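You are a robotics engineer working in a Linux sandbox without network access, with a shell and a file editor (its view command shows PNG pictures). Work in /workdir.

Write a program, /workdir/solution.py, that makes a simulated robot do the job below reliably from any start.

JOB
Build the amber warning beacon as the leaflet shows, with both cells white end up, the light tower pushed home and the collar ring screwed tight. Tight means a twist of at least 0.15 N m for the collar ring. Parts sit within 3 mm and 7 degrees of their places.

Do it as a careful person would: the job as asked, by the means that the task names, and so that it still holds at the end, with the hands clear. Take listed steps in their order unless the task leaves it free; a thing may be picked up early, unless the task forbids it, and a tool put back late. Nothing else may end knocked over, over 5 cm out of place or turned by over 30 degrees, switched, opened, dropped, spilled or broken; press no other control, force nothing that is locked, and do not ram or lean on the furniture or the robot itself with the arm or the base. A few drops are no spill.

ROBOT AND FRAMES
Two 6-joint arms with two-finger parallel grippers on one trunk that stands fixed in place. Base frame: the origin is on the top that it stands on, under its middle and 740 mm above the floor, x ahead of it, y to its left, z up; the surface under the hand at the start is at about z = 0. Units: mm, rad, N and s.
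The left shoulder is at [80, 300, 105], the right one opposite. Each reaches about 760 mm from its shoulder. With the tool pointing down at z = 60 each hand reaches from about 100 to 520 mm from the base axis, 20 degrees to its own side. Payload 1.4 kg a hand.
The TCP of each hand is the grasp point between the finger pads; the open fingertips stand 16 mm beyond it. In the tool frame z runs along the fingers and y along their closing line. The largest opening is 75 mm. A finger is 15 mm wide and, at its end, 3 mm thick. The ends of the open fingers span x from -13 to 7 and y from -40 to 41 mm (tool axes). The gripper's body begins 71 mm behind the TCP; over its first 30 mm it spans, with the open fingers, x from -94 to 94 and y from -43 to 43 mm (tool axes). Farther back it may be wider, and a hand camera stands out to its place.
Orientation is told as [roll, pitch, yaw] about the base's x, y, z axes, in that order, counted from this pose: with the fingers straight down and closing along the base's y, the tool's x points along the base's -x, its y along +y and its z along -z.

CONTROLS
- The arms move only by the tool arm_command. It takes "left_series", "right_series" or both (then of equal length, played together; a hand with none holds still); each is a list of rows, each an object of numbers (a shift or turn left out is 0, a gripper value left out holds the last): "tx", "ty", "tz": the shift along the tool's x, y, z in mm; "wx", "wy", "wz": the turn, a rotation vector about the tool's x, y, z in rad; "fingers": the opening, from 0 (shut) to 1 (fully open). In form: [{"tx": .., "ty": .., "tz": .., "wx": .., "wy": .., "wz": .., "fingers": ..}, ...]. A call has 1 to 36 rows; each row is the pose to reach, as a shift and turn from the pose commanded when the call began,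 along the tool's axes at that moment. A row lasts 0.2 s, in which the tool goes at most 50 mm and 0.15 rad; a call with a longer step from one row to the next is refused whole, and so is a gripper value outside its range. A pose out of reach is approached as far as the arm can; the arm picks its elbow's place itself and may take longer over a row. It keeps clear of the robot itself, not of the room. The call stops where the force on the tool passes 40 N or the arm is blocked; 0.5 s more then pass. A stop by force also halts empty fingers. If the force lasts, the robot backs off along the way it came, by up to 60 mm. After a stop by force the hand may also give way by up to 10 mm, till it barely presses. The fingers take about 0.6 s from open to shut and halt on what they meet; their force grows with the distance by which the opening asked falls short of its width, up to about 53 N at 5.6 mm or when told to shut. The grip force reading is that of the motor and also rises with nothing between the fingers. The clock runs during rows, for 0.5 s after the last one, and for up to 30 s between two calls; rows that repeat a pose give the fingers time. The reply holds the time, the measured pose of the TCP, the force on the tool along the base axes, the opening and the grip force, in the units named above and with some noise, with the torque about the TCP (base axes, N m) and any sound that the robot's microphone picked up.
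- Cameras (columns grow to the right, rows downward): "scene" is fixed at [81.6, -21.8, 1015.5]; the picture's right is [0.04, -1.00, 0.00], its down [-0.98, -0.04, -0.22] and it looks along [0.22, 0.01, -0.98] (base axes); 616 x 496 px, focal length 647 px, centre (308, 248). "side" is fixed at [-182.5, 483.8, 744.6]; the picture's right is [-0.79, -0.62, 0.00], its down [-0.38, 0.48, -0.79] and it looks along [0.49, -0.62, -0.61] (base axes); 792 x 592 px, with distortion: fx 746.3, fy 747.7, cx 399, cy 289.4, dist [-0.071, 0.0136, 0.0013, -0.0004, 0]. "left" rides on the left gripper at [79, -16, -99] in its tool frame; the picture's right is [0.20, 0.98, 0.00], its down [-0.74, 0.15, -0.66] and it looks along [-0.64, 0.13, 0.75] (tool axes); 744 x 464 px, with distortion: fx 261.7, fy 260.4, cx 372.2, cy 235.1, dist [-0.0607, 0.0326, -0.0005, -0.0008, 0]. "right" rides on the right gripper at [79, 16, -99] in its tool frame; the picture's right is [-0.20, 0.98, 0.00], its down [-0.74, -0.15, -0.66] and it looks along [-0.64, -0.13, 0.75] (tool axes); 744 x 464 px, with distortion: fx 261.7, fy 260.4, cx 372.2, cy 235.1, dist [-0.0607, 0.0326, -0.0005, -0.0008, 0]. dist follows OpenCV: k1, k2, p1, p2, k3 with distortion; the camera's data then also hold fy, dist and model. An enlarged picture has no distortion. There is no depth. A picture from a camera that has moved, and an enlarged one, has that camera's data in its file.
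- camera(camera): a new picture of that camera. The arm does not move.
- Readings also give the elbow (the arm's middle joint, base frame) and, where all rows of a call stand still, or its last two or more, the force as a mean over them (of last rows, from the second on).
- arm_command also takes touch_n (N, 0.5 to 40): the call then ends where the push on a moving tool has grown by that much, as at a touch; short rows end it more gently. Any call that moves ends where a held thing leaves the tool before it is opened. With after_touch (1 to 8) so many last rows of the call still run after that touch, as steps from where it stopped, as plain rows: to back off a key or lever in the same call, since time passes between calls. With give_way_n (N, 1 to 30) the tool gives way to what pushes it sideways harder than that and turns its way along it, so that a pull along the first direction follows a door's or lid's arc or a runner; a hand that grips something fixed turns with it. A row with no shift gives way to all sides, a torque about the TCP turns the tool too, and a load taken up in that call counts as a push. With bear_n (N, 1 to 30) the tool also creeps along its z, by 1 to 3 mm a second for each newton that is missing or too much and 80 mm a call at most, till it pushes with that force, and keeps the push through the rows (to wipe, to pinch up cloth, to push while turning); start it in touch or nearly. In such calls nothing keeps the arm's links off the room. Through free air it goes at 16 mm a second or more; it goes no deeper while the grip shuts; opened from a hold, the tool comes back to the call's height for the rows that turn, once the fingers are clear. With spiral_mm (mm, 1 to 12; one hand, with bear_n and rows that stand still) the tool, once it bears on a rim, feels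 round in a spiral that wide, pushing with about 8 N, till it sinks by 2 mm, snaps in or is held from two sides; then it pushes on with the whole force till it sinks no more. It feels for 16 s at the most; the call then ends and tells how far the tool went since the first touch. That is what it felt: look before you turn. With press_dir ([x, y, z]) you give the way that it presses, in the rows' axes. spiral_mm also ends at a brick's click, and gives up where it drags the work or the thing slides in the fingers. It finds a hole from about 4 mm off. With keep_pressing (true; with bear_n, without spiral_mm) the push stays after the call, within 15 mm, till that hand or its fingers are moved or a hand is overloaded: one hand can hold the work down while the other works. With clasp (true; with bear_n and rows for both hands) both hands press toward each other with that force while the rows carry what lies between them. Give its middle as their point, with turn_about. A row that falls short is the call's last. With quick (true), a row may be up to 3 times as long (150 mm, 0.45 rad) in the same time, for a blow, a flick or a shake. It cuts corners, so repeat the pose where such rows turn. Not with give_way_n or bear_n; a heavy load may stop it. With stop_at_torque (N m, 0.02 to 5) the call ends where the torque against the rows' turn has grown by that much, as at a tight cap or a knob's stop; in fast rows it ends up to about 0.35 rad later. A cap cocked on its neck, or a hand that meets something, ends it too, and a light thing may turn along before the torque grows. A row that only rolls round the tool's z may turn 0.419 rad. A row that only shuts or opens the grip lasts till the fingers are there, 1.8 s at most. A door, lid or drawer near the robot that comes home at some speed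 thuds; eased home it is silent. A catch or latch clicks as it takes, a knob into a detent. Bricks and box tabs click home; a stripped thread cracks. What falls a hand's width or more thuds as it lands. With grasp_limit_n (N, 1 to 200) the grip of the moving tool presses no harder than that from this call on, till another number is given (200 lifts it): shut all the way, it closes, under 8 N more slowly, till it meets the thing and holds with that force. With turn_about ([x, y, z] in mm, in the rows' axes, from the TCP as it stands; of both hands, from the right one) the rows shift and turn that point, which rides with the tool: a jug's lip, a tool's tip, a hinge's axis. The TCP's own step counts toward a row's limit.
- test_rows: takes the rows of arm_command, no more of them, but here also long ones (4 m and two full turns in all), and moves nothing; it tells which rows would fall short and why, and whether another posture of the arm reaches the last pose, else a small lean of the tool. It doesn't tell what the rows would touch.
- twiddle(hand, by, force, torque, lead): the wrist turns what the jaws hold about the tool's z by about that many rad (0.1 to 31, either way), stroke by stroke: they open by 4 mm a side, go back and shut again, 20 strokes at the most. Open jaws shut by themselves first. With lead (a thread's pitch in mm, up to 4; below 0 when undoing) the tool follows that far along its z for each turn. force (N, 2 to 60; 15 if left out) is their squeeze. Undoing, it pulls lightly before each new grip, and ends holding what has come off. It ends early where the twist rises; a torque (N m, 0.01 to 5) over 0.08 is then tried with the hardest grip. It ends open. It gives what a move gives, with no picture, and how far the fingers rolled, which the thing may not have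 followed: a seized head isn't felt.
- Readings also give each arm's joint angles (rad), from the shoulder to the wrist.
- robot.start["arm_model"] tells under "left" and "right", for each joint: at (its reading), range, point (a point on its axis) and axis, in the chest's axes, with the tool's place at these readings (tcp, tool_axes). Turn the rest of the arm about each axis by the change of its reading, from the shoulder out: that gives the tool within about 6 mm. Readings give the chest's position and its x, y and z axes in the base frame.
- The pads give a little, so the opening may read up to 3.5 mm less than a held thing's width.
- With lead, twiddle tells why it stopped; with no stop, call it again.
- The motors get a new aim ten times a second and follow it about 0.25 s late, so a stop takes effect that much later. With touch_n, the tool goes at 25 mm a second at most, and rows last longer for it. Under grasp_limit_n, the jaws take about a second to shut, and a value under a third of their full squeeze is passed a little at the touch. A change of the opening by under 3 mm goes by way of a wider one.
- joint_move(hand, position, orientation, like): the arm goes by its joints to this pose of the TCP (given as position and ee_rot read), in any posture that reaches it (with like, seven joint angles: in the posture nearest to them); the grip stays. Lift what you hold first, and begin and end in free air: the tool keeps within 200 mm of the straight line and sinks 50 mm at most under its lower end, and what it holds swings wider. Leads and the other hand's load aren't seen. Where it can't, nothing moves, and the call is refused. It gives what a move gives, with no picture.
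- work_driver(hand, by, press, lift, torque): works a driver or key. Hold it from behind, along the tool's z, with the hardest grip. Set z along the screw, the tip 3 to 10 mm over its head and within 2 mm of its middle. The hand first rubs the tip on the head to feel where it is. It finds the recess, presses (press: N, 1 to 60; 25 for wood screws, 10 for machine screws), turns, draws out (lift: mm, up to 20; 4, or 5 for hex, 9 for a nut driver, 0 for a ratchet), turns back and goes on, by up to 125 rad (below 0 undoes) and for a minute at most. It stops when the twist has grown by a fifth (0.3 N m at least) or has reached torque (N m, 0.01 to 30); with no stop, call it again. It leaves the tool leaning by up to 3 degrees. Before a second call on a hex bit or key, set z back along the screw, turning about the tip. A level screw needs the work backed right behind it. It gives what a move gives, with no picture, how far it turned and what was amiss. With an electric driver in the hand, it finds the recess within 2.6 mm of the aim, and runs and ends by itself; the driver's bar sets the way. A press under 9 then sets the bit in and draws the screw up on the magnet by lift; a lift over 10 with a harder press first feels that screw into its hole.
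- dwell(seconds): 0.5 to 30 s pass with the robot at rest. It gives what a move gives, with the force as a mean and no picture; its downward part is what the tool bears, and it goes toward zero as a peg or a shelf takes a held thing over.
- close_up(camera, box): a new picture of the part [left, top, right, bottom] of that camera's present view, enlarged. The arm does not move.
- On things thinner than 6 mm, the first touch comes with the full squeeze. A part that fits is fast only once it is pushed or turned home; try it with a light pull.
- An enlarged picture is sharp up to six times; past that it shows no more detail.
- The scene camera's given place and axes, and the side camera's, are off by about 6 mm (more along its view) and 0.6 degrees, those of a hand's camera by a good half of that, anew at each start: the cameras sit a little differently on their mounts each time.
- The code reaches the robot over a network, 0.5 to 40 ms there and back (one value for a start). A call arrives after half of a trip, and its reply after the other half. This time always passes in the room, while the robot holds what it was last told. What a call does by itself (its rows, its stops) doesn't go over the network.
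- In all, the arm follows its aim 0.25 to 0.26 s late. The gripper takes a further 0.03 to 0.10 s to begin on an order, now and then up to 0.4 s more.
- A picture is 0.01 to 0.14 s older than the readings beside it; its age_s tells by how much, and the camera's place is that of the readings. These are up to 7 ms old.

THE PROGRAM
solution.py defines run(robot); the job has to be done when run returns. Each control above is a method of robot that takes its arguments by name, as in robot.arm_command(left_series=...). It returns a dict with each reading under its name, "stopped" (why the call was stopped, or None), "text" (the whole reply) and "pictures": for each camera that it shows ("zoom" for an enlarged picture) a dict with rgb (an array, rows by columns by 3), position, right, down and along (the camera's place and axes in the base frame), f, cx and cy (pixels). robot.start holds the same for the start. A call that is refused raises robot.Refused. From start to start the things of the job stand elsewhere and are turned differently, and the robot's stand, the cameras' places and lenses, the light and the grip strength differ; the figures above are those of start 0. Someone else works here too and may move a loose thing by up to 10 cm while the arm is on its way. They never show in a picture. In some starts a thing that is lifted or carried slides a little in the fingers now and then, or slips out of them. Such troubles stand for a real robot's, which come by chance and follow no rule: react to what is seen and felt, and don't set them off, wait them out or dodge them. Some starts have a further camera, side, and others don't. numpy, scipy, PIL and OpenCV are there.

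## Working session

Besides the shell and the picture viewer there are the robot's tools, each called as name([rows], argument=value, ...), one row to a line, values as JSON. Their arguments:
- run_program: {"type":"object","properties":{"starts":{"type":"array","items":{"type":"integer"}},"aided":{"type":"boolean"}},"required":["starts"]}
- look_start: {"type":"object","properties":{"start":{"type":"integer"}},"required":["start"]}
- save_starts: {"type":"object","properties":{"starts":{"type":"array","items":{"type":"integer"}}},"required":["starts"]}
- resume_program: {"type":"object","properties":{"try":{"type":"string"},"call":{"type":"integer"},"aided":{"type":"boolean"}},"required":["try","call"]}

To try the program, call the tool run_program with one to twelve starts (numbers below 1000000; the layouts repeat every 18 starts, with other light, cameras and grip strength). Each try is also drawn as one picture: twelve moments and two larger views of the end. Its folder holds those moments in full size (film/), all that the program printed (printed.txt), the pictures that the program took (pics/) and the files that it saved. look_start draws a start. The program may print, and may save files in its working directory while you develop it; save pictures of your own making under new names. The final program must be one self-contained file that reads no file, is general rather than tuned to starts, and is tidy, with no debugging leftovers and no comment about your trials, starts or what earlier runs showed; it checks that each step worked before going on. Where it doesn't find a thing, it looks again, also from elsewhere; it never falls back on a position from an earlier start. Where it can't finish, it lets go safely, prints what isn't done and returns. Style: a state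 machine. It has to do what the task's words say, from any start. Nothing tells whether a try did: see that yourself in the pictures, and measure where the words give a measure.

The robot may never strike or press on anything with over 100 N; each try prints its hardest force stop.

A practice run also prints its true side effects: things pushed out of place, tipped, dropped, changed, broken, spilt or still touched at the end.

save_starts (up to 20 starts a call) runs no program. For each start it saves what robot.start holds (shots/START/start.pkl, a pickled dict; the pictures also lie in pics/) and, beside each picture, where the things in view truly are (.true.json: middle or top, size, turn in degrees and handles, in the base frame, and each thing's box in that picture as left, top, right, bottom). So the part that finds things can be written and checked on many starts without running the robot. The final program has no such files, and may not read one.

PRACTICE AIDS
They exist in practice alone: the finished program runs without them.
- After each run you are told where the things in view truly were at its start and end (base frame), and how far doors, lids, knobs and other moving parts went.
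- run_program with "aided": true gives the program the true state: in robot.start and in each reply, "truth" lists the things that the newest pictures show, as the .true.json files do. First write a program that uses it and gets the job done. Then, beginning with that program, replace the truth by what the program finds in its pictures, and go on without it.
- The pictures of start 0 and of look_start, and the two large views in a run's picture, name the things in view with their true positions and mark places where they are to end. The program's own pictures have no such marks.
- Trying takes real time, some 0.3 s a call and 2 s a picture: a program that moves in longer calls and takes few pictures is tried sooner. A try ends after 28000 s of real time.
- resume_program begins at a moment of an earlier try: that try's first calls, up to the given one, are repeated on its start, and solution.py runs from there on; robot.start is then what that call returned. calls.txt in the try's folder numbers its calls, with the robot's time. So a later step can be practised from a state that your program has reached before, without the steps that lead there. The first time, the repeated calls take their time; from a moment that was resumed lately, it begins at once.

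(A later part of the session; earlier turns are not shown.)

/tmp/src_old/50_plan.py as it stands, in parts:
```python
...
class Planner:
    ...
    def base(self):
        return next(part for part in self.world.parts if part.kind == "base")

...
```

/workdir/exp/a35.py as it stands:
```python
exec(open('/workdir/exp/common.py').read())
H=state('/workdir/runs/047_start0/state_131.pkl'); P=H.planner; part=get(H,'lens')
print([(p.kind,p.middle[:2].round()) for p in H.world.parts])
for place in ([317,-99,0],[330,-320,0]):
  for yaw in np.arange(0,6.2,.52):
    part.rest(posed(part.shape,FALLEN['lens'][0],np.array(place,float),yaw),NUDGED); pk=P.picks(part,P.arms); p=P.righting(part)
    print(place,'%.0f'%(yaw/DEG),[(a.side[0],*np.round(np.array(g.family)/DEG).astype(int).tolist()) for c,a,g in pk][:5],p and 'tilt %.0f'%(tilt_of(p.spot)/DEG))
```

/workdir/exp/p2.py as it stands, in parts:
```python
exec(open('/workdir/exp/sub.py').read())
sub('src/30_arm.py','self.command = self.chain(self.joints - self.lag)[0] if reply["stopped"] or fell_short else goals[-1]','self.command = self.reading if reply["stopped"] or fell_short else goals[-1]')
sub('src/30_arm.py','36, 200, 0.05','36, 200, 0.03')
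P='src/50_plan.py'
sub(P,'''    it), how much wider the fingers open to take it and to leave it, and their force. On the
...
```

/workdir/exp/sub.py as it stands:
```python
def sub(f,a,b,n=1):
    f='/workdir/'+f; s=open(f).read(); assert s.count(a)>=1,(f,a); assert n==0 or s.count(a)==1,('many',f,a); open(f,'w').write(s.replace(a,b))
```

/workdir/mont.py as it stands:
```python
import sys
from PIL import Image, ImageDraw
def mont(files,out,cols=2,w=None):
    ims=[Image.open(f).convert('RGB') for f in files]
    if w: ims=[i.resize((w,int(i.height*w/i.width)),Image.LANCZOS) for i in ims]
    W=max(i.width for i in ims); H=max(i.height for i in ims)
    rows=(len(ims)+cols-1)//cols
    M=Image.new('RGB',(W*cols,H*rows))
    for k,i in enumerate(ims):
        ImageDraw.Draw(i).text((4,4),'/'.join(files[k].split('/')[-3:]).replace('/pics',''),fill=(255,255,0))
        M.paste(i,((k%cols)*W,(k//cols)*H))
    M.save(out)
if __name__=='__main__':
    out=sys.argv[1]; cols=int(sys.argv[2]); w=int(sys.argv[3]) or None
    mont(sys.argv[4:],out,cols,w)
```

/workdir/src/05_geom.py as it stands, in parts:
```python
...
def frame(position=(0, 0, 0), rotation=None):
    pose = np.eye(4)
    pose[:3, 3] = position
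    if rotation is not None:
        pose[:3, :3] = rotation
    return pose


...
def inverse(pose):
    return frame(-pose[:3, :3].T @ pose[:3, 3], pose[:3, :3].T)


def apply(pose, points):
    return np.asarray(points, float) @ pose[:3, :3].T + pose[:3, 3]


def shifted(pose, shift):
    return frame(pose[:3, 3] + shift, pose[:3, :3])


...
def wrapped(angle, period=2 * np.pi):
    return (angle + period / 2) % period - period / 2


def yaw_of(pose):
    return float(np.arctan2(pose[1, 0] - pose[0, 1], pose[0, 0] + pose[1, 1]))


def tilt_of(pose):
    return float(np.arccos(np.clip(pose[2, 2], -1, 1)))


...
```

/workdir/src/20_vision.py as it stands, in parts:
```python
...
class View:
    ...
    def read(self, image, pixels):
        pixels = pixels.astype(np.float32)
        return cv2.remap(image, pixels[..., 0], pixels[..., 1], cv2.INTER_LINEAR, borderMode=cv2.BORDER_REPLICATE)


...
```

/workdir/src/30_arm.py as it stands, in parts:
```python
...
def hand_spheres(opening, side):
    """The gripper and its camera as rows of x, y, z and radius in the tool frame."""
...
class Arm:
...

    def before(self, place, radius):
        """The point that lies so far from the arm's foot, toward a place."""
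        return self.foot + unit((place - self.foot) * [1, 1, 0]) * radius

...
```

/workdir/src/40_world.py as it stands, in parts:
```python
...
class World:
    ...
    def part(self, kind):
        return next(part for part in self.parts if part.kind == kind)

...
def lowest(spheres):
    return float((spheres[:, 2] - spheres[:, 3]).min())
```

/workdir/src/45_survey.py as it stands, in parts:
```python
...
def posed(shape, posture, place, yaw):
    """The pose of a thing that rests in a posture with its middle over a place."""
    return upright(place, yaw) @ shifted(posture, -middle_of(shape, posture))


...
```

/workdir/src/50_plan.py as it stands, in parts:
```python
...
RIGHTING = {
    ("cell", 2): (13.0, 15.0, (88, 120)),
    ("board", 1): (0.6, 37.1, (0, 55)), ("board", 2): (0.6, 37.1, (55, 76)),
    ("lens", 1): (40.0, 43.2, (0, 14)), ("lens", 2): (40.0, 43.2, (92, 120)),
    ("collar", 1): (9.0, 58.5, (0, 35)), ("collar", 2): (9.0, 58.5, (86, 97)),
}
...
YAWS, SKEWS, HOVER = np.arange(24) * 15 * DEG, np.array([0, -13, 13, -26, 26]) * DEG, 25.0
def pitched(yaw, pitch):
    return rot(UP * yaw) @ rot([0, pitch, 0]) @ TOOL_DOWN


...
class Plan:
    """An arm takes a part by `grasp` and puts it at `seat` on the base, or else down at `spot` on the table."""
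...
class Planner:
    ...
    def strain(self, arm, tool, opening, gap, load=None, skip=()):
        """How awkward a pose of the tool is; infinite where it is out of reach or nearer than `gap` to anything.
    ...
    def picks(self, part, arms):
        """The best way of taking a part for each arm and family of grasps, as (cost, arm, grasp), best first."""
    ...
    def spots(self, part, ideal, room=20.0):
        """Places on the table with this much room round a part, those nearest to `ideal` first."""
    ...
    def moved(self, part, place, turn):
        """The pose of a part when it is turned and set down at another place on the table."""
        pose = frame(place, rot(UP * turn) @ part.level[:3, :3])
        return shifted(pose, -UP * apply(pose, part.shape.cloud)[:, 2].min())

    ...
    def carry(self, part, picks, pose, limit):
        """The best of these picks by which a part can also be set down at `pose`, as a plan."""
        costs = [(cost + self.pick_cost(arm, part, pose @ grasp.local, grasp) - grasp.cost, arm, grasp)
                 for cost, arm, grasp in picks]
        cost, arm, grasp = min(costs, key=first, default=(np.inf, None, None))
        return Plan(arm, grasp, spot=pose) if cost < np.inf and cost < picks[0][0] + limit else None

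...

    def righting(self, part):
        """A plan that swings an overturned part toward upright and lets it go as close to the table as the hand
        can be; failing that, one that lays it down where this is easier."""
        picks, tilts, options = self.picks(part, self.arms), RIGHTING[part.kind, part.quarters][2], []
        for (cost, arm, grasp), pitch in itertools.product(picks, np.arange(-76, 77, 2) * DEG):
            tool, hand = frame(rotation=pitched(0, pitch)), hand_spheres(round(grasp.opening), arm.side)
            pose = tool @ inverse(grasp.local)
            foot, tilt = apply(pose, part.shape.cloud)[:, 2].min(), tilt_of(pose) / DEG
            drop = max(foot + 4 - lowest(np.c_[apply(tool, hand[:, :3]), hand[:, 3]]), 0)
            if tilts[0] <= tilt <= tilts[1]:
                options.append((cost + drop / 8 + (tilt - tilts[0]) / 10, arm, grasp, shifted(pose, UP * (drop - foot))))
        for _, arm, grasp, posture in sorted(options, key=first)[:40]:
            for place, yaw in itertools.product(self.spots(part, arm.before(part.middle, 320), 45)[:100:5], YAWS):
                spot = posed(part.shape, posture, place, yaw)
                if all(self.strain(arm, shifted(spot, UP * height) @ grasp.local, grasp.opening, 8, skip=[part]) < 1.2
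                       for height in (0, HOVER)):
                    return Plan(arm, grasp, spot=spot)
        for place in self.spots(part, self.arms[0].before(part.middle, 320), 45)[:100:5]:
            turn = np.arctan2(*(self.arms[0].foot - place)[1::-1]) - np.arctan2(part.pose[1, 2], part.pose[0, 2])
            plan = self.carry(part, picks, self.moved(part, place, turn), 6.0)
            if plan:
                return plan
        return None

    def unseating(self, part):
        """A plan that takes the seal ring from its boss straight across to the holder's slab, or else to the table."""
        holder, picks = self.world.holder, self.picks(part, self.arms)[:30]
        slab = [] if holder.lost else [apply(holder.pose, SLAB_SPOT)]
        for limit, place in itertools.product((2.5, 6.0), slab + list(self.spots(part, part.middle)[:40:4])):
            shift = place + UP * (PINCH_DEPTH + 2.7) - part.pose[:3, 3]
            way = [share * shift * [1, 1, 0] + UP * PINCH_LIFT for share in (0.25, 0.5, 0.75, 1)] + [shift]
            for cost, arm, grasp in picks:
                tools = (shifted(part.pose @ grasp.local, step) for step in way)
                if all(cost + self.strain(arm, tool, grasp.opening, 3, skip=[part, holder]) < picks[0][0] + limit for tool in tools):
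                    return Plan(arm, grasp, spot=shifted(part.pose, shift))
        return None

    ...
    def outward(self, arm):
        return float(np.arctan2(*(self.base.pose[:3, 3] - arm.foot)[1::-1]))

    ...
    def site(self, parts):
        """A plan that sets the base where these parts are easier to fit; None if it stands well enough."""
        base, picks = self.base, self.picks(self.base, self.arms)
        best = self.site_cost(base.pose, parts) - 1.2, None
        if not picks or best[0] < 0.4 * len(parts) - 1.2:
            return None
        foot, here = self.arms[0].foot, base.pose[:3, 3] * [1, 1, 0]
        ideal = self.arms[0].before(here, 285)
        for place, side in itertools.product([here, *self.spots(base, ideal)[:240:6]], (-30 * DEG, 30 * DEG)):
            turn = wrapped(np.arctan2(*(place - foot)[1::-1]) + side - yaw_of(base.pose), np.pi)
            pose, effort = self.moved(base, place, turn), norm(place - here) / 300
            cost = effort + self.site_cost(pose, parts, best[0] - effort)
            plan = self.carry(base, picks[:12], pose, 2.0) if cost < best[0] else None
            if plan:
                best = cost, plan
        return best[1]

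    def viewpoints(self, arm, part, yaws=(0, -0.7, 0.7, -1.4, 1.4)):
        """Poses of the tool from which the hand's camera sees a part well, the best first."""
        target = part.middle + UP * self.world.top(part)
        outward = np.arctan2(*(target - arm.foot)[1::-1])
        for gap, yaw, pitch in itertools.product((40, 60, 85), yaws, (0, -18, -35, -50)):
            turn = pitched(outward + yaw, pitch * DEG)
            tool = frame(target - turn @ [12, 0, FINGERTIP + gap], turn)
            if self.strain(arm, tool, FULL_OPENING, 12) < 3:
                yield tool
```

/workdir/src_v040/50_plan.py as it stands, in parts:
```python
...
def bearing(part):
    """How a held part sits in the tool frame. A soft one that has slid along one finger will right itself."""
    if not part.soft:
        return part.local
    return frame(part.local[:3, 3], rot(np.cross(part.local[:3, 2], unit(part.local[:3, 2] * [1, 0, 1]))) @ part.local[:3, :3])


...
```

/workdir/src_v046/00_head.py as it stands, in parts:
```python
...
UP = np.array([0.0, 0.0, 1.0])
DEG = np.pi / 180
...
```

```bash
cd /workdir && grep -v "   arm\|STATE" runs/048_start0/log.txt | cut -c1-170 | sed 's/ sd \[[^]]*\]//' | sed -n '8,75p'; ls runs/048_start0/my | tr '\n' ' '
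```

```text
[134 207s] CALIBRATE left board
[136 227s] FIND_FINGERS
[137 227s] find_fingers => (2, '[ 5.51  4.02 -0.91] [-0.1 -0.3  0. ]') cpu 0.1
[138 227s] look board q 0.86 n 96 moved [-8.8   1.48  1.54] [ 1.1 -0.3  2.6] -> [430.2 187.8  13.2] yaw -93.6 tilt 178.8
[139 234s] FIND_FINGERS
[140 234s] find_fingers => (3, '[ 5.56  4.02 -0.9 ] [-0.  -0.3  0. ]') cpu 0.1
[141 234s] look board q 0.85 n 95 moved [ 2.68 -0.83 -0.88] [ 0.6 -0.9 -1.1] -> [438.9 185.9  10.8] yaw -179.8 tilt 178.9
[142 238s] FIND_FINGERS
[143 238s] find_fingers => (4, '[ 5.52  4.03 -0.89] [-0.1 -0.3  0. ]') cpu 0.1
[144 238s] look board q 0.87 n 98 moved [-0.98 -0.03  0.67] [-0.1 -0.4  0.6] -> [436.1 186.4  12.3] yaw 101.8 tilt 179.6
[145 238s] == RIGHT board
[145 238s] RIGHTING board
[145 238s] righting => ('left', 0.66, 'skew 0', 0.0, '[161.4 125.3  59.9] yaw -110.3 tilt 74.0') cpu 2.3
[145 238s] PICK left board 
[147 246s] look board q 0.90 n 104 moved [-0.2  -0.33  2.15] [-0.1 -0.2 -0.2] -> [436.5 186.2  13.8] yaw 85.1 tilt 179.8
[150 248s] look board q 0.91 n 105 moved [-0.37  0.15  0.4 ] [-0.1  0.2  0. ] -> [436.4 186.7  12. ] yaw -153.1 tilt 179.8
[157 254s] look board q 0.90 n 104 moved [-0.02  0.39 -0.53] [-0.1  0.2  0. ] -> [436.8 186.9  11.1] yaw 174.9 tilt 179.8
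[157 254s] !! SETBACK right the fingers are not round the board | surround:1970 < pick:1974 < g:2592 < carry_out:2408
[157 254s] == RECOVER board
[159 256s] == RIGHT board
[159 256s] RIGHTING board
[159 256s] righting => ('left', -0.77, 'skew 0', 0.0, '[163.9  78.9  49.8] yaw 174.9 tilt 76.0') cpu 1.2
[159 256s] PICK left board 
[161 264s] look board q 0.84 n 117 moved [-0.05 -0.23 -1.16] [-0.5 -0.3  0.2] -> [436.7 186.3  10.5] yaw 7.0 tilt 179.4
[167 268s] look board q 0.84 n 118 moved [-0.44 -0.83 -0.15] [-0.1 -0.1  0.2] -> [436.5 185.7  11.5] yaw 13.5 tilt 179.8
[170 270s] look board q 0.87 n 123 moved [-0.71 -1.29 -0.1 ] [-0.  -0.1  0.1] -> [436.2 185.2  11.5] yaw 116.9 tilt 179.9
[174 274s] look board q 0.89 n 109 moved [-0.03 -0.03  0.32] [ 0.1 -0.2 -1.1] -> [434.3 189.5  28.5] yaw 7.4 tilt 179.1
[174 274s] PUT_DOWN left 
[176 280s] look board q 0.68 n 83 moved [-0.07 -0.11 -0.22] [-0.6 -0.4  0.1] -> [163.2  78.   76.1] yaw 175.3 tilt 76.4
[181 286s] == MEASURE board
[181 286s] INSPECT board
[184 295s] look board q 0.26 n 24 moved [-41.97  -4.95   0.66] [-0.   0.1 -9.5] -> [118.   70.    0.7] yaw 165.4 tilt 0.1
[184 295s] look board q 0.14 n 11 moved [-33.99  -5.97   0.14] [  0.   0. -81.] -> [126.   69.   11.7] yaw -63.3 tilt 180.0
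[184 295s] look board q 0.43 n 43 moved [ 0.05 -4.88  7.93] [-0.8  3.1 24. ] -> [118.1  65.2   8.6] yaw -170.6 tilt 3.2
[186 300s] look board q 0.03 n 5 moved [-29.05   9.77   0.04] [ -0.   -0.  -36.1] -> [130.9  84.8   0. ] yaw 129.3 tilt 0.0
[186 300s] look board q 0.77 n 88 moved [-41.51 -10.44  -0.23] [-1.2 -0.1 56.1] -> [118.5  64.6  11.4] yaw 8.5 tilt 178.9
[187 300s] == RIGHT board
[187 300s] RIGHTING board
[187 300s] righting => ('right', -0.77, 'skew 0', 0.0, '[139.7 -91.4  49.8] yaw 48.7 tilt 76.0') cpu 1.3
[187 300s] PICK right board 
[189 306s] look board q 0.78 n 107 moved [ 1.01 -4.02  2.15] [0.5 0.4 0.9] -> [119.3  60.7  13.7] yaw 13.2 tilt 179.4
[192 308s] look board q 0.77 n 108 moved [ 0.31 -0.64 -0.02] [0.3 0.1 0.7] -> [119.1  63.8  11.6] yaw -34.8 tilt 179.7
[194 309s] look board q 0.78 n 111 moved [ 0.1  -0.16  0.07] [0.3 0.  0.6] -> [118.9  64.3  11.7] yaw -67.0 tilt 179.6
[198 313s] look board q 0.80 n 99 moved [-0.18 -0.55  0.22] [0.8 1.1 0.7] -> [118.5  61.7  29.9] yaw 67.0 tilt 178.7
[198 313s] PUT_DOWN right 
[198 313s] !! SETBACK right no clear way for the right arm | route:1144 < travel:1154 < put_down:2045 < g:2592
[198 313s] == RECOVER board
[199 319s] == FIT board
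[199 319s] == SET_ASIDE board
[199 319s] PUT_DOWN right 
[201 323s] look board q 0.85 n 105 moved [ 0.22 -0.45  0.07] [-0.1  0.1  0.5] -> [131.5 -29.   38.1] yaw 118.2 tilt 178.9
[206 330s] == MEASURE board
[206 330s] INSPECT board
[208 335s] look board q 0.15 n 27 moved [2.46 2.52 0.71] [  0.2  -0.1 -45.9] -> [132.5 -27.5   0.7] yaw 85.0 tilt 0.2
[208 335s] look board q 0.84 n 93 moved [-0.59 -0.36 -0.12] [-0.3  0.3 -1.7] -> [129.4 -30.4  11.5] yaw -173.3 tilt 179.6
[209 335s] == RIGHT board
[209 335s] RIGHTING board
[209 335s] righting => ('right', 0.66, 'skew 0', 0.0, '[143.6  69.7  54.9] yaw 124.0 tilt 76.0') cpu 1.3
[209 335s] PICK right board 
[211 344s] look board q 0.90 n 103 moved [0.05 0.52 0.43] [0.  0.  0.7] -> [129.5 -29.8  12. ] yaw 78.1 tilt 180.0
[213 345s] look board q 0.89 n 102 moved [ 0.5   0.05 -0.11] [ 0.  -0.1 -0. ] -> [130.  -30.1  11.5] yaw -176.8 tilt 179.9
[215 346s] look board q 0.90 n 103 moved [-0.06 -0.1  -0.18] [ 0.  -0.   0.1] -> [129.5 -30.2  11.4] yaw -106.0 tilt 180.0
[219 351s] look board q 0.92 n 89 moved [-0.78  0.85  0.76] [0.1 0.2 0.8] -> [126.9 -31.3  33.1] yaw 73.3 tilt 179.6
[219 351s] PUT_DOWN right 
[221 358s] look board q 0.29 n 28 moved [-0.37 -0.99 -0.35] [1.4 0.6 0.3] -> [141.6  68.9  80.2] yaw 125.7 tilt 74.7
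[221 358s] look board q 0.32 n 31 moved [-0.1  -0.5  -0.07] [-4.2 -1.9 -1.3] -> [141.5  68.4  80.2] yaw 122.1 tilt 78.3
[226 365s] == MEASURE board
[226 365s] INSPECT board
133_board.jpg 138_board.jpg 141_board.jpg 144_board.jpg 147_board.jpg 150_board.jpg 157_board.jpg 161_board.jpg 167_board.jpg 170_board.jpg 174_board.jpg 176_board.jpg 184_board.jpg 186_board.jpg 189_board.jpg 192_board.jpg 194_board.jpg 198_board.jpg 201_board.jpg 208_board.jpg 211_board.jpg 213_board.jpg 215_board.jpg 219_board.jpg 221_board.jpg 228_board.jpg 230_board.jpg 232_board.jpg 
```

```bash
cd /workdir && awk -F'[][ ]' '$2>=148 && $2<=157' runs/048_start0/log.txt | grep "   arm" | cut -c1-200; python mont.py pics/m1.png 3 1300 runs/048_start0/my/{157,170,176,184,186,221}_board.jpg
```

```text
[148 248s]    arm l 1  F [0.0, 0.1, 0.3] T [-0.01, 0.01, 0.01] w 53.0 0.0  
[149 248s]    arm l 2  F [0.6, -0.9, 0.4] T [-0.03, -0.01, 0.02] w 53.0 0.0  
[151 250s]    arm l 2  F [0.3, 0.2, 3.1] T [-0.33, 0.24, -0.01] w 53.0 0.3  
[152 251s]    arm l 2  F [0.2, -1.2, 5.1] T [-0.57, 0.39, 0.0] w 53.0 0.1  
[153 252s]    arm l 2  F [0.1, -1.0, 8.9] T [-0.82, 0.59, 0.01] w 53.0 0.3  
[154 253s]    arm l 2  F [0.1, 0.7, 5.2] T [-0.62, 0.44, -0.01] w 53.0 0.1  
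[155 254s]    arm l 2  F [-1.0, 2.0, 6.3] T [-0.62, 0.41, -0.05] w 53.0 0.2  
[156 254s]    arm l 2  F [-1.3, -0.7, 8.9] T [-0.85, 0.58, -0.03] w 53.0 0.3  
```

View /workdir/pics/m1.png

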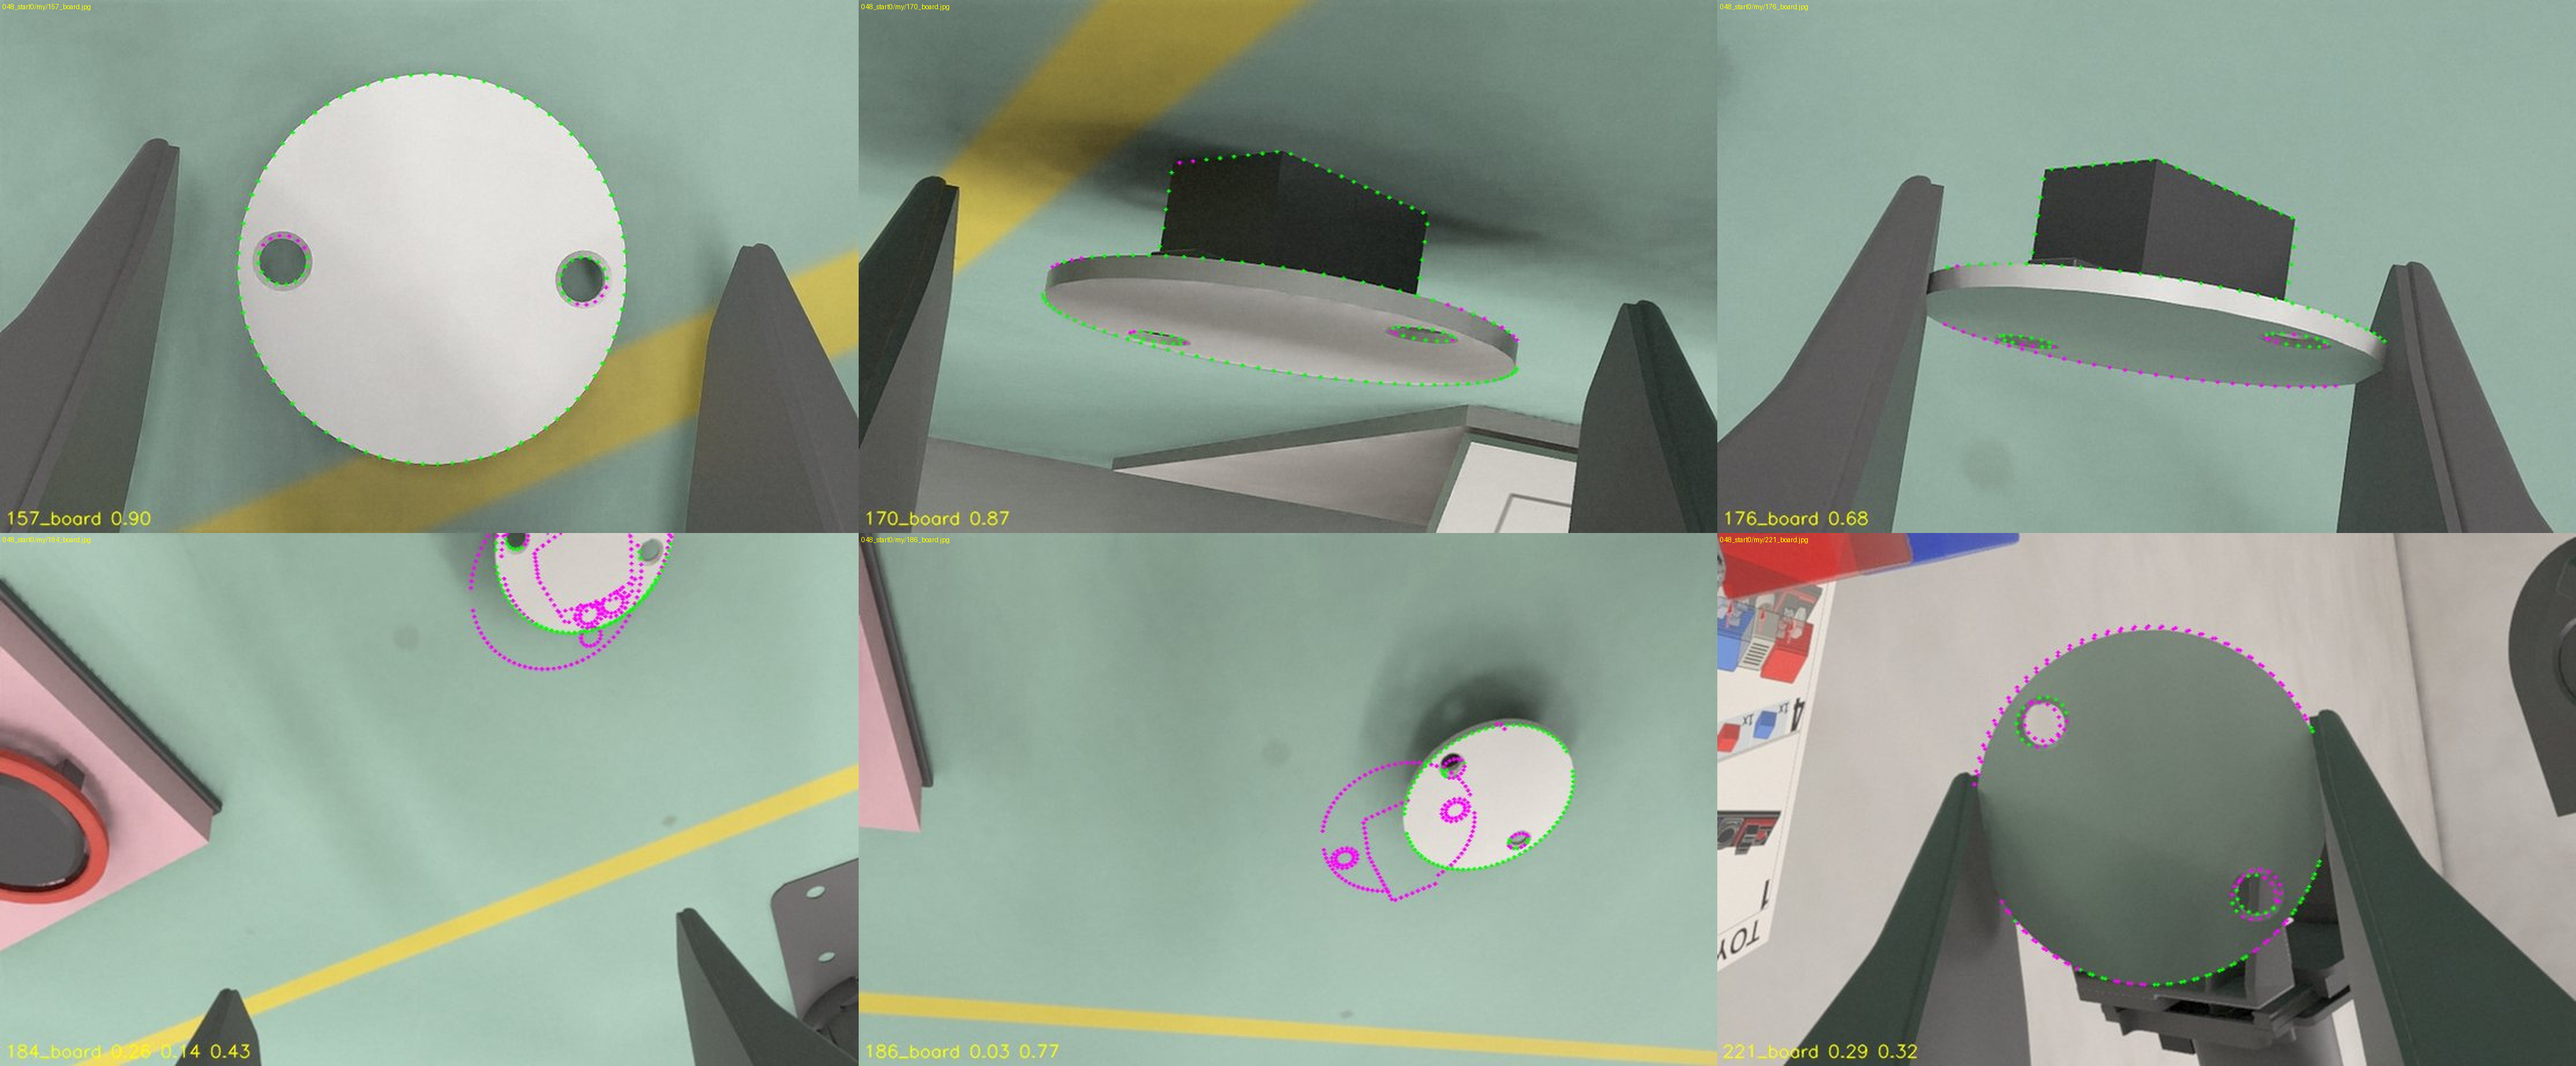

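```bash
cd /workdir && cat > /tmp/p3.py <<'EOF'
exec(open('/workdir/exp/sub.py').read())
s=open('/workdir/src/50_plan.py').read(); a=s.index('    def righting(self, part):'); b=s.index('    def unseating(')
new='''    def righting(self, part):
        """A plan that swings an overturned part toward upright and lets it go as close to the table as the hand
        can be. Failing that, one that lays it down with its foot toward the front, where this is easier."""
        picks, (least, most), options = self.picks(part, self.arms), RIGHTING[part.kind, part.quarters][2], []
        for (cost, arm, grasp), pitch in itertools.product(picks, np.arange(-76, 77, 2) * DEG):
            tool, hand = frame(rotation=pitched(0, pitch)), hand_spheres(round(grasp.opening), arm.side)
            pose = tool @ inverse(grasp.local)
            foot, tilt = apply(pose, part.shape.cloud)[:, 2].min(), tilt_of(pose) / DEG
            drop = max(foot + 4 - lowest(np.c_[apply(tool, hand[:, :3]), hand[:, 3]]), 0)
            if least <= tilt <= most:
                options.append((cost + drop / 8 + (tilt - least) / 10, arm, grasp, shifted(pose, UP * (drop - foot))))
        places = {arm: self.spots(part, arm.before(part.middle, 320), 45)[:100:5] for arm in self.arms}
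        for _, arm, grasp, posture in sorted(options, key=first)[:40]:
            for place, yaw in itertools.product(places[arm], YAWS):
                spot = posed(part.shape, posture, place, yaw)
                if all(self.strain(arm, shifted(spot, UP * height) @ grasp.local, grasp.opening, 8, skip=[part]) < 1.2
                       for height in (0, HOVER)):
                    return Plan(arm, grasp, spot=spot)
        arm, footward = self.arms[0], np.arctan2(-part.pose[1, 2], -part.pose[0, 2])
        for off, place in itertools.product((0, 0.7, -0.7, 1.4, -1.4), places[arm]):
            plan = self.carry(part, picks, self.moved(part, place, arm.bearing(place) + off - footward), 6.0)
            if plan:
                return plan
        return None

'''
open('/workdir/src/50_plan.py','w').write(s[:a]+new+s[b:])
sub('src/30_arm.py','''    def before(self, place, radius):''','''    def bearing(self, place):
        return float(np.arctan2(*(place - self.foot)[1::-1]))

    def before(self, place, radius):''')
sub('src/50_plan.py','''        return float(np.arctan2(*(self.base.pose[:3, 3] - arm.foot)[1::-1]))''','''        return arm.bearing(self.base.middle)''')
sub('src/50_plan.py','''        foot, here = self.arms[0].foot, base.pose[:3, 3] * [1, 1, 0]
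        ideal = self.arms[0].before(here, 285)
        for place, side in itertools.product([here, *self.spots(base, ideal)[:240:6]], (-30 * DEG, 30 * DEG)):
            turn = wrapped(np.arctan2(*(place - foot)[1::-1]) + side - yaw_of(base.pose), np.pi)
''','''        arm, here = self.arms[0], base.middle
        for place, side in itertools.product([here, *self.spots(base, arm.before(here, 285))[:240:6]], (-30 * DEG, 30 * DEG)):
            turn = wrapped(arm.bearing(place) + side - yaw_of(base.pose), np.pi)
''')
sub('src/50_plan.py','''        outward = np.arctan2(*(target - arm.foot)[1::-1])
''','')
sub('src/50_plan.py','''pitched(outward + yaw, pitch * DEG)''','''pitched(arm.bearing(target) + yaw, pitch * DEG)''')
EOF
python /tmp/p3.py; OMP_NUM_THREADS=1 python exp/a35.py | tail -24 | awk '{print $4, $(NF-1), $NF}' | tr '\n' ';'; ./build.sh exp/dev.py exp/drop.py exp/r2.py
```

```text
0 tilt 0;30 tilt 0;60 tilt 90;89 tilt 90;119 tilt 90;149 tilt 90;179 tilt 90;209 tilt 6;238 tilt 0;268 tilt 4;298 tilt 4;328 tilt 10;0 tilt 90;30 tilt 90;60 tilt 90;89 tilt 90;119 tilt 90;149 tilt 0;179 tilt 0;209 tilt 0;238 tilt 4;268 tilt 4;298 tilt 10;328 tilt 90;2708 solution.py
```

resume_program(try="046_start177", call=318, aided=true)

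```text
start 177: the program ran to its end; ended at 568 s after 76 calls; force stops 0; side effects: none; picture: runs/049_start177/film.png
truly, at the start (base frame, mm): beacon base middle [379.0, -192.0, 37.0], turned -159.0 degrees; blue cell middle [216.0, -198.0, 14.0], turned 101.0 degrees; blue cell middle [406.0, -298.0, 14.0], turned 81.0 degrees; round flasher board middle [228.0, -321.0, 6.0], turned 79.0 degrees; seal ring middle [302.0, -61.0, 27.0], turned 89.0 degrees; amber lens middle [93.0, -119.0, 31.0], turned -28.0 degrees; light tower middle [237.0, -254.0, 7.0], turned -122.0 degrees; collar ring middle [332.0, -364.0, 10.0], turned -103.0 degrees; red lens middle [388.0, 310.0, 22.0], turned -94.0 degrees; flasher board middle [416.0, 214.0, 21.0], turned -90.0 degrees; flasher board middle [372.0, 214.0, 21.0], turned -90.0 degrees; parts holder middle [393.0, 190.0, 10.0], turned -90.0 degrees; flasher board middle [416.0, 166.0, 21.0], turned -90.0 degrees; flasher board middle [372.0, 166.0, 21.0], turned -90.0 degrees; light bar base middle [273.0, 355.0, 16.0], turned -90.0 degrees; speaker middle [273.0, 190.0, 9.0], turned 90.0 degrees
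truly, at the end (base frame, mm): beacon base middle [296.0, -209.0, 37.0], turned 171.0 degrees; round flasher board middle [297.0, -209.0, 72.0], turned 171.0 degrees; seal ring middle [296.0, -209.0, 48.0], turned 7.0 degrees; amber lens middle [157.0, 29.0, 31.0], turned 102.0 degrees; light tower middle [297.0, -209.0, 86.0], turned 171.0 degrees; collar ring middle [332.0, -364.0, 10.0], turned -103.0 degrees; light bar base middle [273.0, 355.0, 16.0], turned -90.0 degrees; parts holder middle [340.0, -62.0, 15.0], turned -91.0 degrees; speaker middle [273.0, 190.0, 9.0], turned 90.0 degrees; red lens middle [388.0, 310.0, 22.0], turned -94.0 degrees; flasher board middle [372.0, 214.0, 21.0], turned -90.0 degrees; flasher board middle [372.0, 166.0, 21.0], turned -90.0 degrees; flasher board middle [416.0, 214.0, 21.0], turned -90.0 degrees; parts holder middle [393.0, 190.0, 10.0], turned -90.0 degrees; flasher board middle [416.0, 166.0, 21.0], turned -90.0 degrees; leaflet middle [617.0, 355.0, 133.0], turned -90.0 degrees
right lens 22s believed [168.2 -61.3  62. ] yaw -26.2 tilt 180.0 true ([170.0, -62.0, 31.0], 180)
right lens 55s believed [164.  -28.7  24.8] yaw 118.1 tilt 94.0 true ([192.0, -14.0, 23.0], 94)
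right lens 76s believed [164.  -28.7  24.8] yaw 118.3 tilt 94.0 true ([192.0, -14.0, 23.0], 94)
END lens 117s believed [155.6  29.6  -0. ] yaw -44.9 tilt 0.0 true ([157.0, 29.0, 31.0], 0)
```

resume_program(try="047_start12", call=130, aided=true)

```text
start 12: the program ran to its end; ended at 260 s after 48 calls; force stops 0; side effects: none; picture: runs/050_start12/film.png
truly, at the start (base frame, mm): beacon base middle [117.0, -79.0, 37.0], turned 169.0 degrees; blue cell middle [458.0, 19.0, 14.0], turned 76.0 degrees; blue cell middle [446.0, -56.0, 14.0], turned -100.0 degrees; round flasher board middle [414.0, -193.0, 6.0], turned -147.0 degrees; seal ring middle [301.0, -13.0, 27.0], turned 58.0 degrees; amber lens middle [339.0, -240.0, 31.0], turned 75.0 degrees; light tower middle [304.0, -339.0, 7.0], turned 45.0 degrees; collar ring middle [209.0, -226.0, 10.0], turned -74.0 degrees; red lens middle [388.0, 310.0, 22.0], turned -94.0 degrees; flasher board middle [416.0, 214.0, 21.0], turned -90.0 degrees; flasher board middle [372.0, 214.0, 21.0], turned -90.0 degrees; parts holder middle [393.0, 190.0, 10.0], turned -90.0 degrees; flasher board middle [416.0, 166.0, 21.0], turned -90.0 degrees; flasher board middle [372.0, 166.0, 21.0], turned -90.0 degrees; light bar base middle [273.0, 355.0, 16.0], turned -90.0 degrees; speaker middle [273.0, 190.0, 9.0], turned 90.0 degrees
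truly, at the end (base frame, mm): beacon base middle [117.0, -79.0, 37.0], turned 169.0 degrees; blue cell middle [458.0, 19.0, 14.0], turned 76.0 degrees; blue cell middle [446.0, -56.0, 14.0], turned -100.0 degrees; round flasher board middle [173.0, -79.0, 6.0], turned -43.0 degrees; seal ring middle [301.0, -13.0, 27.0], turned 58.0 degrees; amber lens middle [339.0, -240.0, 31.0], turned 75.0 degrees; light tower middle [304.0, -339.0, 7.0], turned 45.0 degrees; collar ring middle [259.0, -142.0, 10.0], turned 24.0 degrees; parts holder middle [333.0, -33.0, 15.0], turned -122.0 degrees; light bar base middle [273.0, 355.0, 16.0], turned -90.0 degrees; red lens middle [388.0, 310.0, 22.0], turned -94.0 degrees; speaker middle [273.0, 190.0, 9.0], turned 90.0 degrees; flasher board middle [372.0, 214.0, 21.0], turned -90.0 degrees; flasher board middle [416.0, 214.0, 21.0], turned -90.0 degrees; flasher board middle [372.0, 166.0, 21.0], turned -90.0 degrees; parts holder middle [393.0, 190.0, 10.0], turned -90.0 degrees
right collar 3s believed [ 202.6 -151.    19.4] yaw -134.5 tilt 180.0 true ([204.0, -146.0, 10.0], 180)
right collar 32s believed [ 257.  -137.    29.3] yaw 105.1 tilt 90.1 true ([268.0, -129.0, 29.0], 90)
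END collar 60s believed [ 257.8 -147.1   -0. ] yaw 104.5 tilt 0.0 true ([259.0, -142.0, 10.0], 0)
```

resume_program(try="047_start12", call=174, aided=true)

```text
start 12: the program ran to its end; ended at 310 s after 44 calls; force stops 0; side effects: bc lens is still touched; picture: runs/051_start12/film.png
truly, at the start (base frame, mm): beacon base middle [117.0, -79.0, 37.0], turned 169.0 degrees; blue cell middle [458.0, 19.0, 14.0], turned 76.0 degrees; blue cell middle [446.0, -56.0, 14.0], turned -100.0 degrees; round flasher board middle [414.0, -193.0, 6.0], turned -147.0 degrees; seal ring middle [301.0, -13.0, 27.0], turned 58.0 degrees; amber lens middle [339.0, -240.0, 31.0], turned 75.0 degrees; light tower middle [304.0, -339.0, 7.0], turned 45.0 degrees; collar ring middle [209.0, -226.0, 10.0], turned -74.0 degrees; red lens middle [388.0, 310.0, 22.0], turned -94.0 degrees; flasher board middle [416.0, 214.0, 21.0], turned -90.0 degrees; flasher board middle [372.0, 214.0, 21.0], turned -90.0 degrees; parts holder middle [393.0, 190.0, 10.0], turned -90.0 degrees; flasher board middle [416.0, 166.0, 21.0], turned -90.0 degrees; flasher board middle [372.0, 166.0, 21.0], turned -90.0 degrees; light bar base middle [273.0, 355.0, 16.0], turned -90.0 degrees; speaker middle [273.0, 190.0, 9.0], turned 90.0 degrees
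truly, at the end (base frame, mm): beacon base middle [117.0, -79.0, 37.0], turned 169.0 degrees; blue cell middle [458.0, 19.0, 14.0], turned 76.0 degrees; blue cell middle [309.0, -161.0, 8.0], turned 165.0 degrees; round flasher board middle [173.0, -80.0, 6.0], turned -43.0 degrees; seal ring middle [299.0, -17.0, 27.0], turned 60.0 degrees; amber lens middle [84.0, 171.0, 23.0], turned 97.0 degrees; light tower middle [304.0, -339.0, 7.0], turned 45.0 degrees; collar ring middle [204.0, -146.0, 10.0], turned 106.0 degrees; parts holder middle [332.0, -35.0, 15.0], turned -120.0 degrees; light bar base middle [273.0, 355.0, 16.0], turned -90.0 degrees; red lens middle [388.0, 310.0, 22.0], turned -94.0 degrees; speaker middle [273.0, 190.0, 9.0], turned 90.0 degrees; flasher board middle [372.0, 214.0, 21.0], turned -90.0 degrees; leaflet middle [617.0, -200.0, 133.0], turned -90.0 degrees; flasher board middle [416.0, 214.0, 21.0], turned -90.0 degrees; flasher board middle [372.0, 166.0, 21.0], turned -90.0 degrees
right cell 4s believed [289.7  44.6  26.6] yaw 113.5 tilt 180.0 true ([291.0, 49.0, 14.0], 180)
right: the cell is not where it was expected
right cell 20s believed [290.6  45.   26.6] yaw 5.2 tilt 180.0 true ([291.0, 49.0, 14.0], 180)
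END cell 56s believed [ 304.4 -178.3    7.5] yaw 165.3 tilt 90.0 true ([309.0, -161.0, 8.0], 90)
```

resume_program(try="047_start12", call=153, aided=true)

```text
start 12: the program ran to its end; ended at 279 s after 37 calls; force stops 0; side effects: bc lens is still touched; picture: runs/052_start12/film.png
truly, at the start (base frame, mm): beacon base middle [117.0, -79.0, 37.0], turned 169.0 degrees; blue cell middle [458.0, 19.0, 14.0], turned 76.0 degrees; blue cell middle [446.0, -56.0, 14.0], turned -100.0 degrees; round flasher board middle [414.0, -193.0, 6.0], turned -147.0 degrees; seal ring middle [301.0, -13.0, 27.0], turned 58.0 degrees; amber lens middle [339.0, -240.0, 31.0], turned 75.0 degrees; light tower middle [304.0, -339.0, 7.0], turned 45.0 degrees; collar ring middle [209.0, -226.0, 10.0], turned -74.0 degrees; red lens middle [388.0, 310.0, 22.0], turned -94.0 degrees; flasher board middle [416.0, 214.0, 21.0], turned -90.0 degrees; flasher board middle [372.0, 214.0, 21.0], turned -90.0 degrees; parts holder middle [393.0, 190.0, 10.0], turned -90.0 degrees; flasher board middle [416.0, 166.0, 21.0], turned -90.0 degrees; flasher board middle [372.0, 166.0, 21.0], turned -90.0 degrees; light bar base middle [273.0, 355.0, 16.0], turned -90.0 degrees; speaker middle [273.0, 190.0, 9.0], turned 90.0 degrees
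truly, at the end (base frame, mm): beacon base middle [117.0, -79.0, 37.0], turned 169.0 degrees; blue cell middle [458.0, 19.0, 14.0], turned 76.0 degrees; blue cell middle [446.0, -56.0, 14.0], turned -100.0 degrees; round flasher board middle [173.0, -80.0, 6.0], turned -43.0 degrees; seal ring middle [301.0, -13.0, 27.0], turned 58.0 degrees; amber lens middle [84.0, 171.0, 23.0], turned 97.0 degrees; light tower middle [304.0, -339.0, 7.0], turned 45.0 degrees; collar ring middle [204.0, -146.0, 10.0], turned 106.0 degrees; light bar base middle [273.0, 355.0, 16.0], turned -90.0 degrees; parts holder middle [333.0, -33.0, 15.0], turned -122.0 degrees; red lens middle [388.0, 310.0, 22.0], turned -94.0 degrees; speaker middle [273.0, 190.0, 9.0], turned 90.0 degrees; flasher board middle [372.0, 214.0, 21.0], turned -90.0 degrees; flasher board middle [416.0, 214.0, 21.0], turned -90.0 degrees; flasher board middle [372.0, 166.0, 21.0], turned -90.0 degrees; parts holder middle [393.0, 190.0, 10.0], turned -90.0 degrees
right lens 5s believed [ 53.  165.1  24.8] yaw 96.2 tilt 94.0 true ([84.0, 170.0, 23.0], 94)
right lens 29s believed [ 53.9 165.7  24.8] yaw 96.0 tilt 94.0 true ([84.0, 171.0, 23.0], 94)
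right: the left hand did not get there: it fell short
right lens 40s believed [ 53.6 165.6  24.8] yaw 95.9 tilt 94.0 true ([84.0, 171.0, 23.0], 94)
right: the left arm did not get there: it fell short
right lens 42s believed [ 53.6 165.6  24.8] yaw 95.9 tilt 94.0 true ([84.0, 171.0, 23.0], 94)
right: the left arm did not get there: it fell short
right lens 43s believed [ 53.6 165.6  24.8] yaw 95.9 tilt 94.0 true ([84.0, 171.0, 23.0], 94)
right: the left arm did not get there: it fell short
right lens 44s believed [ 53.6 165.6  24.8] yaw 95.9 tilt 94.0 true ([84.0, 171.0, 23.0], 94)
right: the left arm did not get there: it fell short
right lens 45s believed [ 53.6 165.6  24.8] yaw 95.9 tilt 94.0 true ([84.0, 171.0, 23.0], 94)
right: the left arm did not get there: it fell short
Not done: fitting the cell, fitting the cell, fitting the board, fitting the tower, fitting the seal, fitting the lens, fitting the collar, tightening the collar
```

resume_program(try="047_start2", call=75, aided=true)

```text
start 2: the program ran to its end; ended at 133 s after 3 calls; force stops 0; side effects: none; picture: runs/053_start2/film.png
truly, at the start (base frame, mm): beacon base middle [307.0, -328.0, 37.0], turned -73.0 degrees; blue cell middle [472.0, -148.0, 14.0], turned 168.0 degrees; blue cell middle [145.0, -485.0, 14.0], turned -76.0 degrees; round flasher board middle [353.0, -83.0, 6.0], turned -21.0 degrees; seal ring middle [296.0, -224.0, 27.0], turned 85.0 degrees; amber lens middle [265.0, -416.0, 31.0], turned 176.0 degrees; light tower middle [384.0, -449.0, 7.0], turned 46.0 degrees; collar ring middle [192.0, -312.0, 10.0], turned -55.0 degrees; parts holder middle [334.0, -228.0, 15.0], turned -95.0 degrees; red lens middle [388.0, 160.0, 22.0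], turned -94.0 degrees; light bar base middle [273.0, 205.0, 16.0], turned -90.0 degrees; leaflet middle [539.0, -443.0, 133.0], turned -94.0 degrees; leaflet middle [617.0, 205.0, 133.0], turned -90.0 degrees; flasher board middle [416.0, 64.0, 21.0], turned -90.0 degrees; flasher board middle [372.0, 64.0, 21.0], turned -90.0 degrees; parts holder middle [393.0, 40.0, 10.0], turned -90.0 degrees
truly, at the end (base frame, mm): beacon base middle [307.0, -328.0, 37.0], turned -73.0 degrees; blue cell middle [472.0, -148.0, 14.0], turned 168.0 degrees; blue cell middle [145.0, -485.0, 14.0], turned -76.0 degrees; round flasher board middle [344.0, -281.0, 15.0], turned -50.0 degrees; seal ring middle [296.0, -224.0, 27.0], turned 85.0 degrees; amber lens middle [265.0, -416.0, 31.0], turned 176.0 degrees; light tower middle [384.0, -449.0, 7.0], turned 46.0 degrees; collar ring middle [192.0, -312.0, 10.0], turned -55.0 degrees; parts holder middle [334.0, -228.0, 15.0], turned -95.0 degrees; light bar base middle [273.0, 205.0, 16.0], turned -90.0 degrees; leaflet middle [539.0, -443.0, 133.0], turned -94.0 degrees; flasher board middle [372.0, 16.0, 21.0], turned -90.0 degrees; flasher board middle [416.0, 16.0, 21.0], turned -90.0 degrees; red lens middle [388.0, 160.0, 22.0], turned -94.0 degrees; parts holder middle [393.0, 40.0, 10.0], turned -90.0 degrees; speaker middle [273.0, 40.0, 9.0], turned 90.0 degrees
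END board 3s believed [ 353.4 -270.1    8.8] yaw -54.3 tilt 30.8 true ([344.0, -281.0, 15.0], 31)
```

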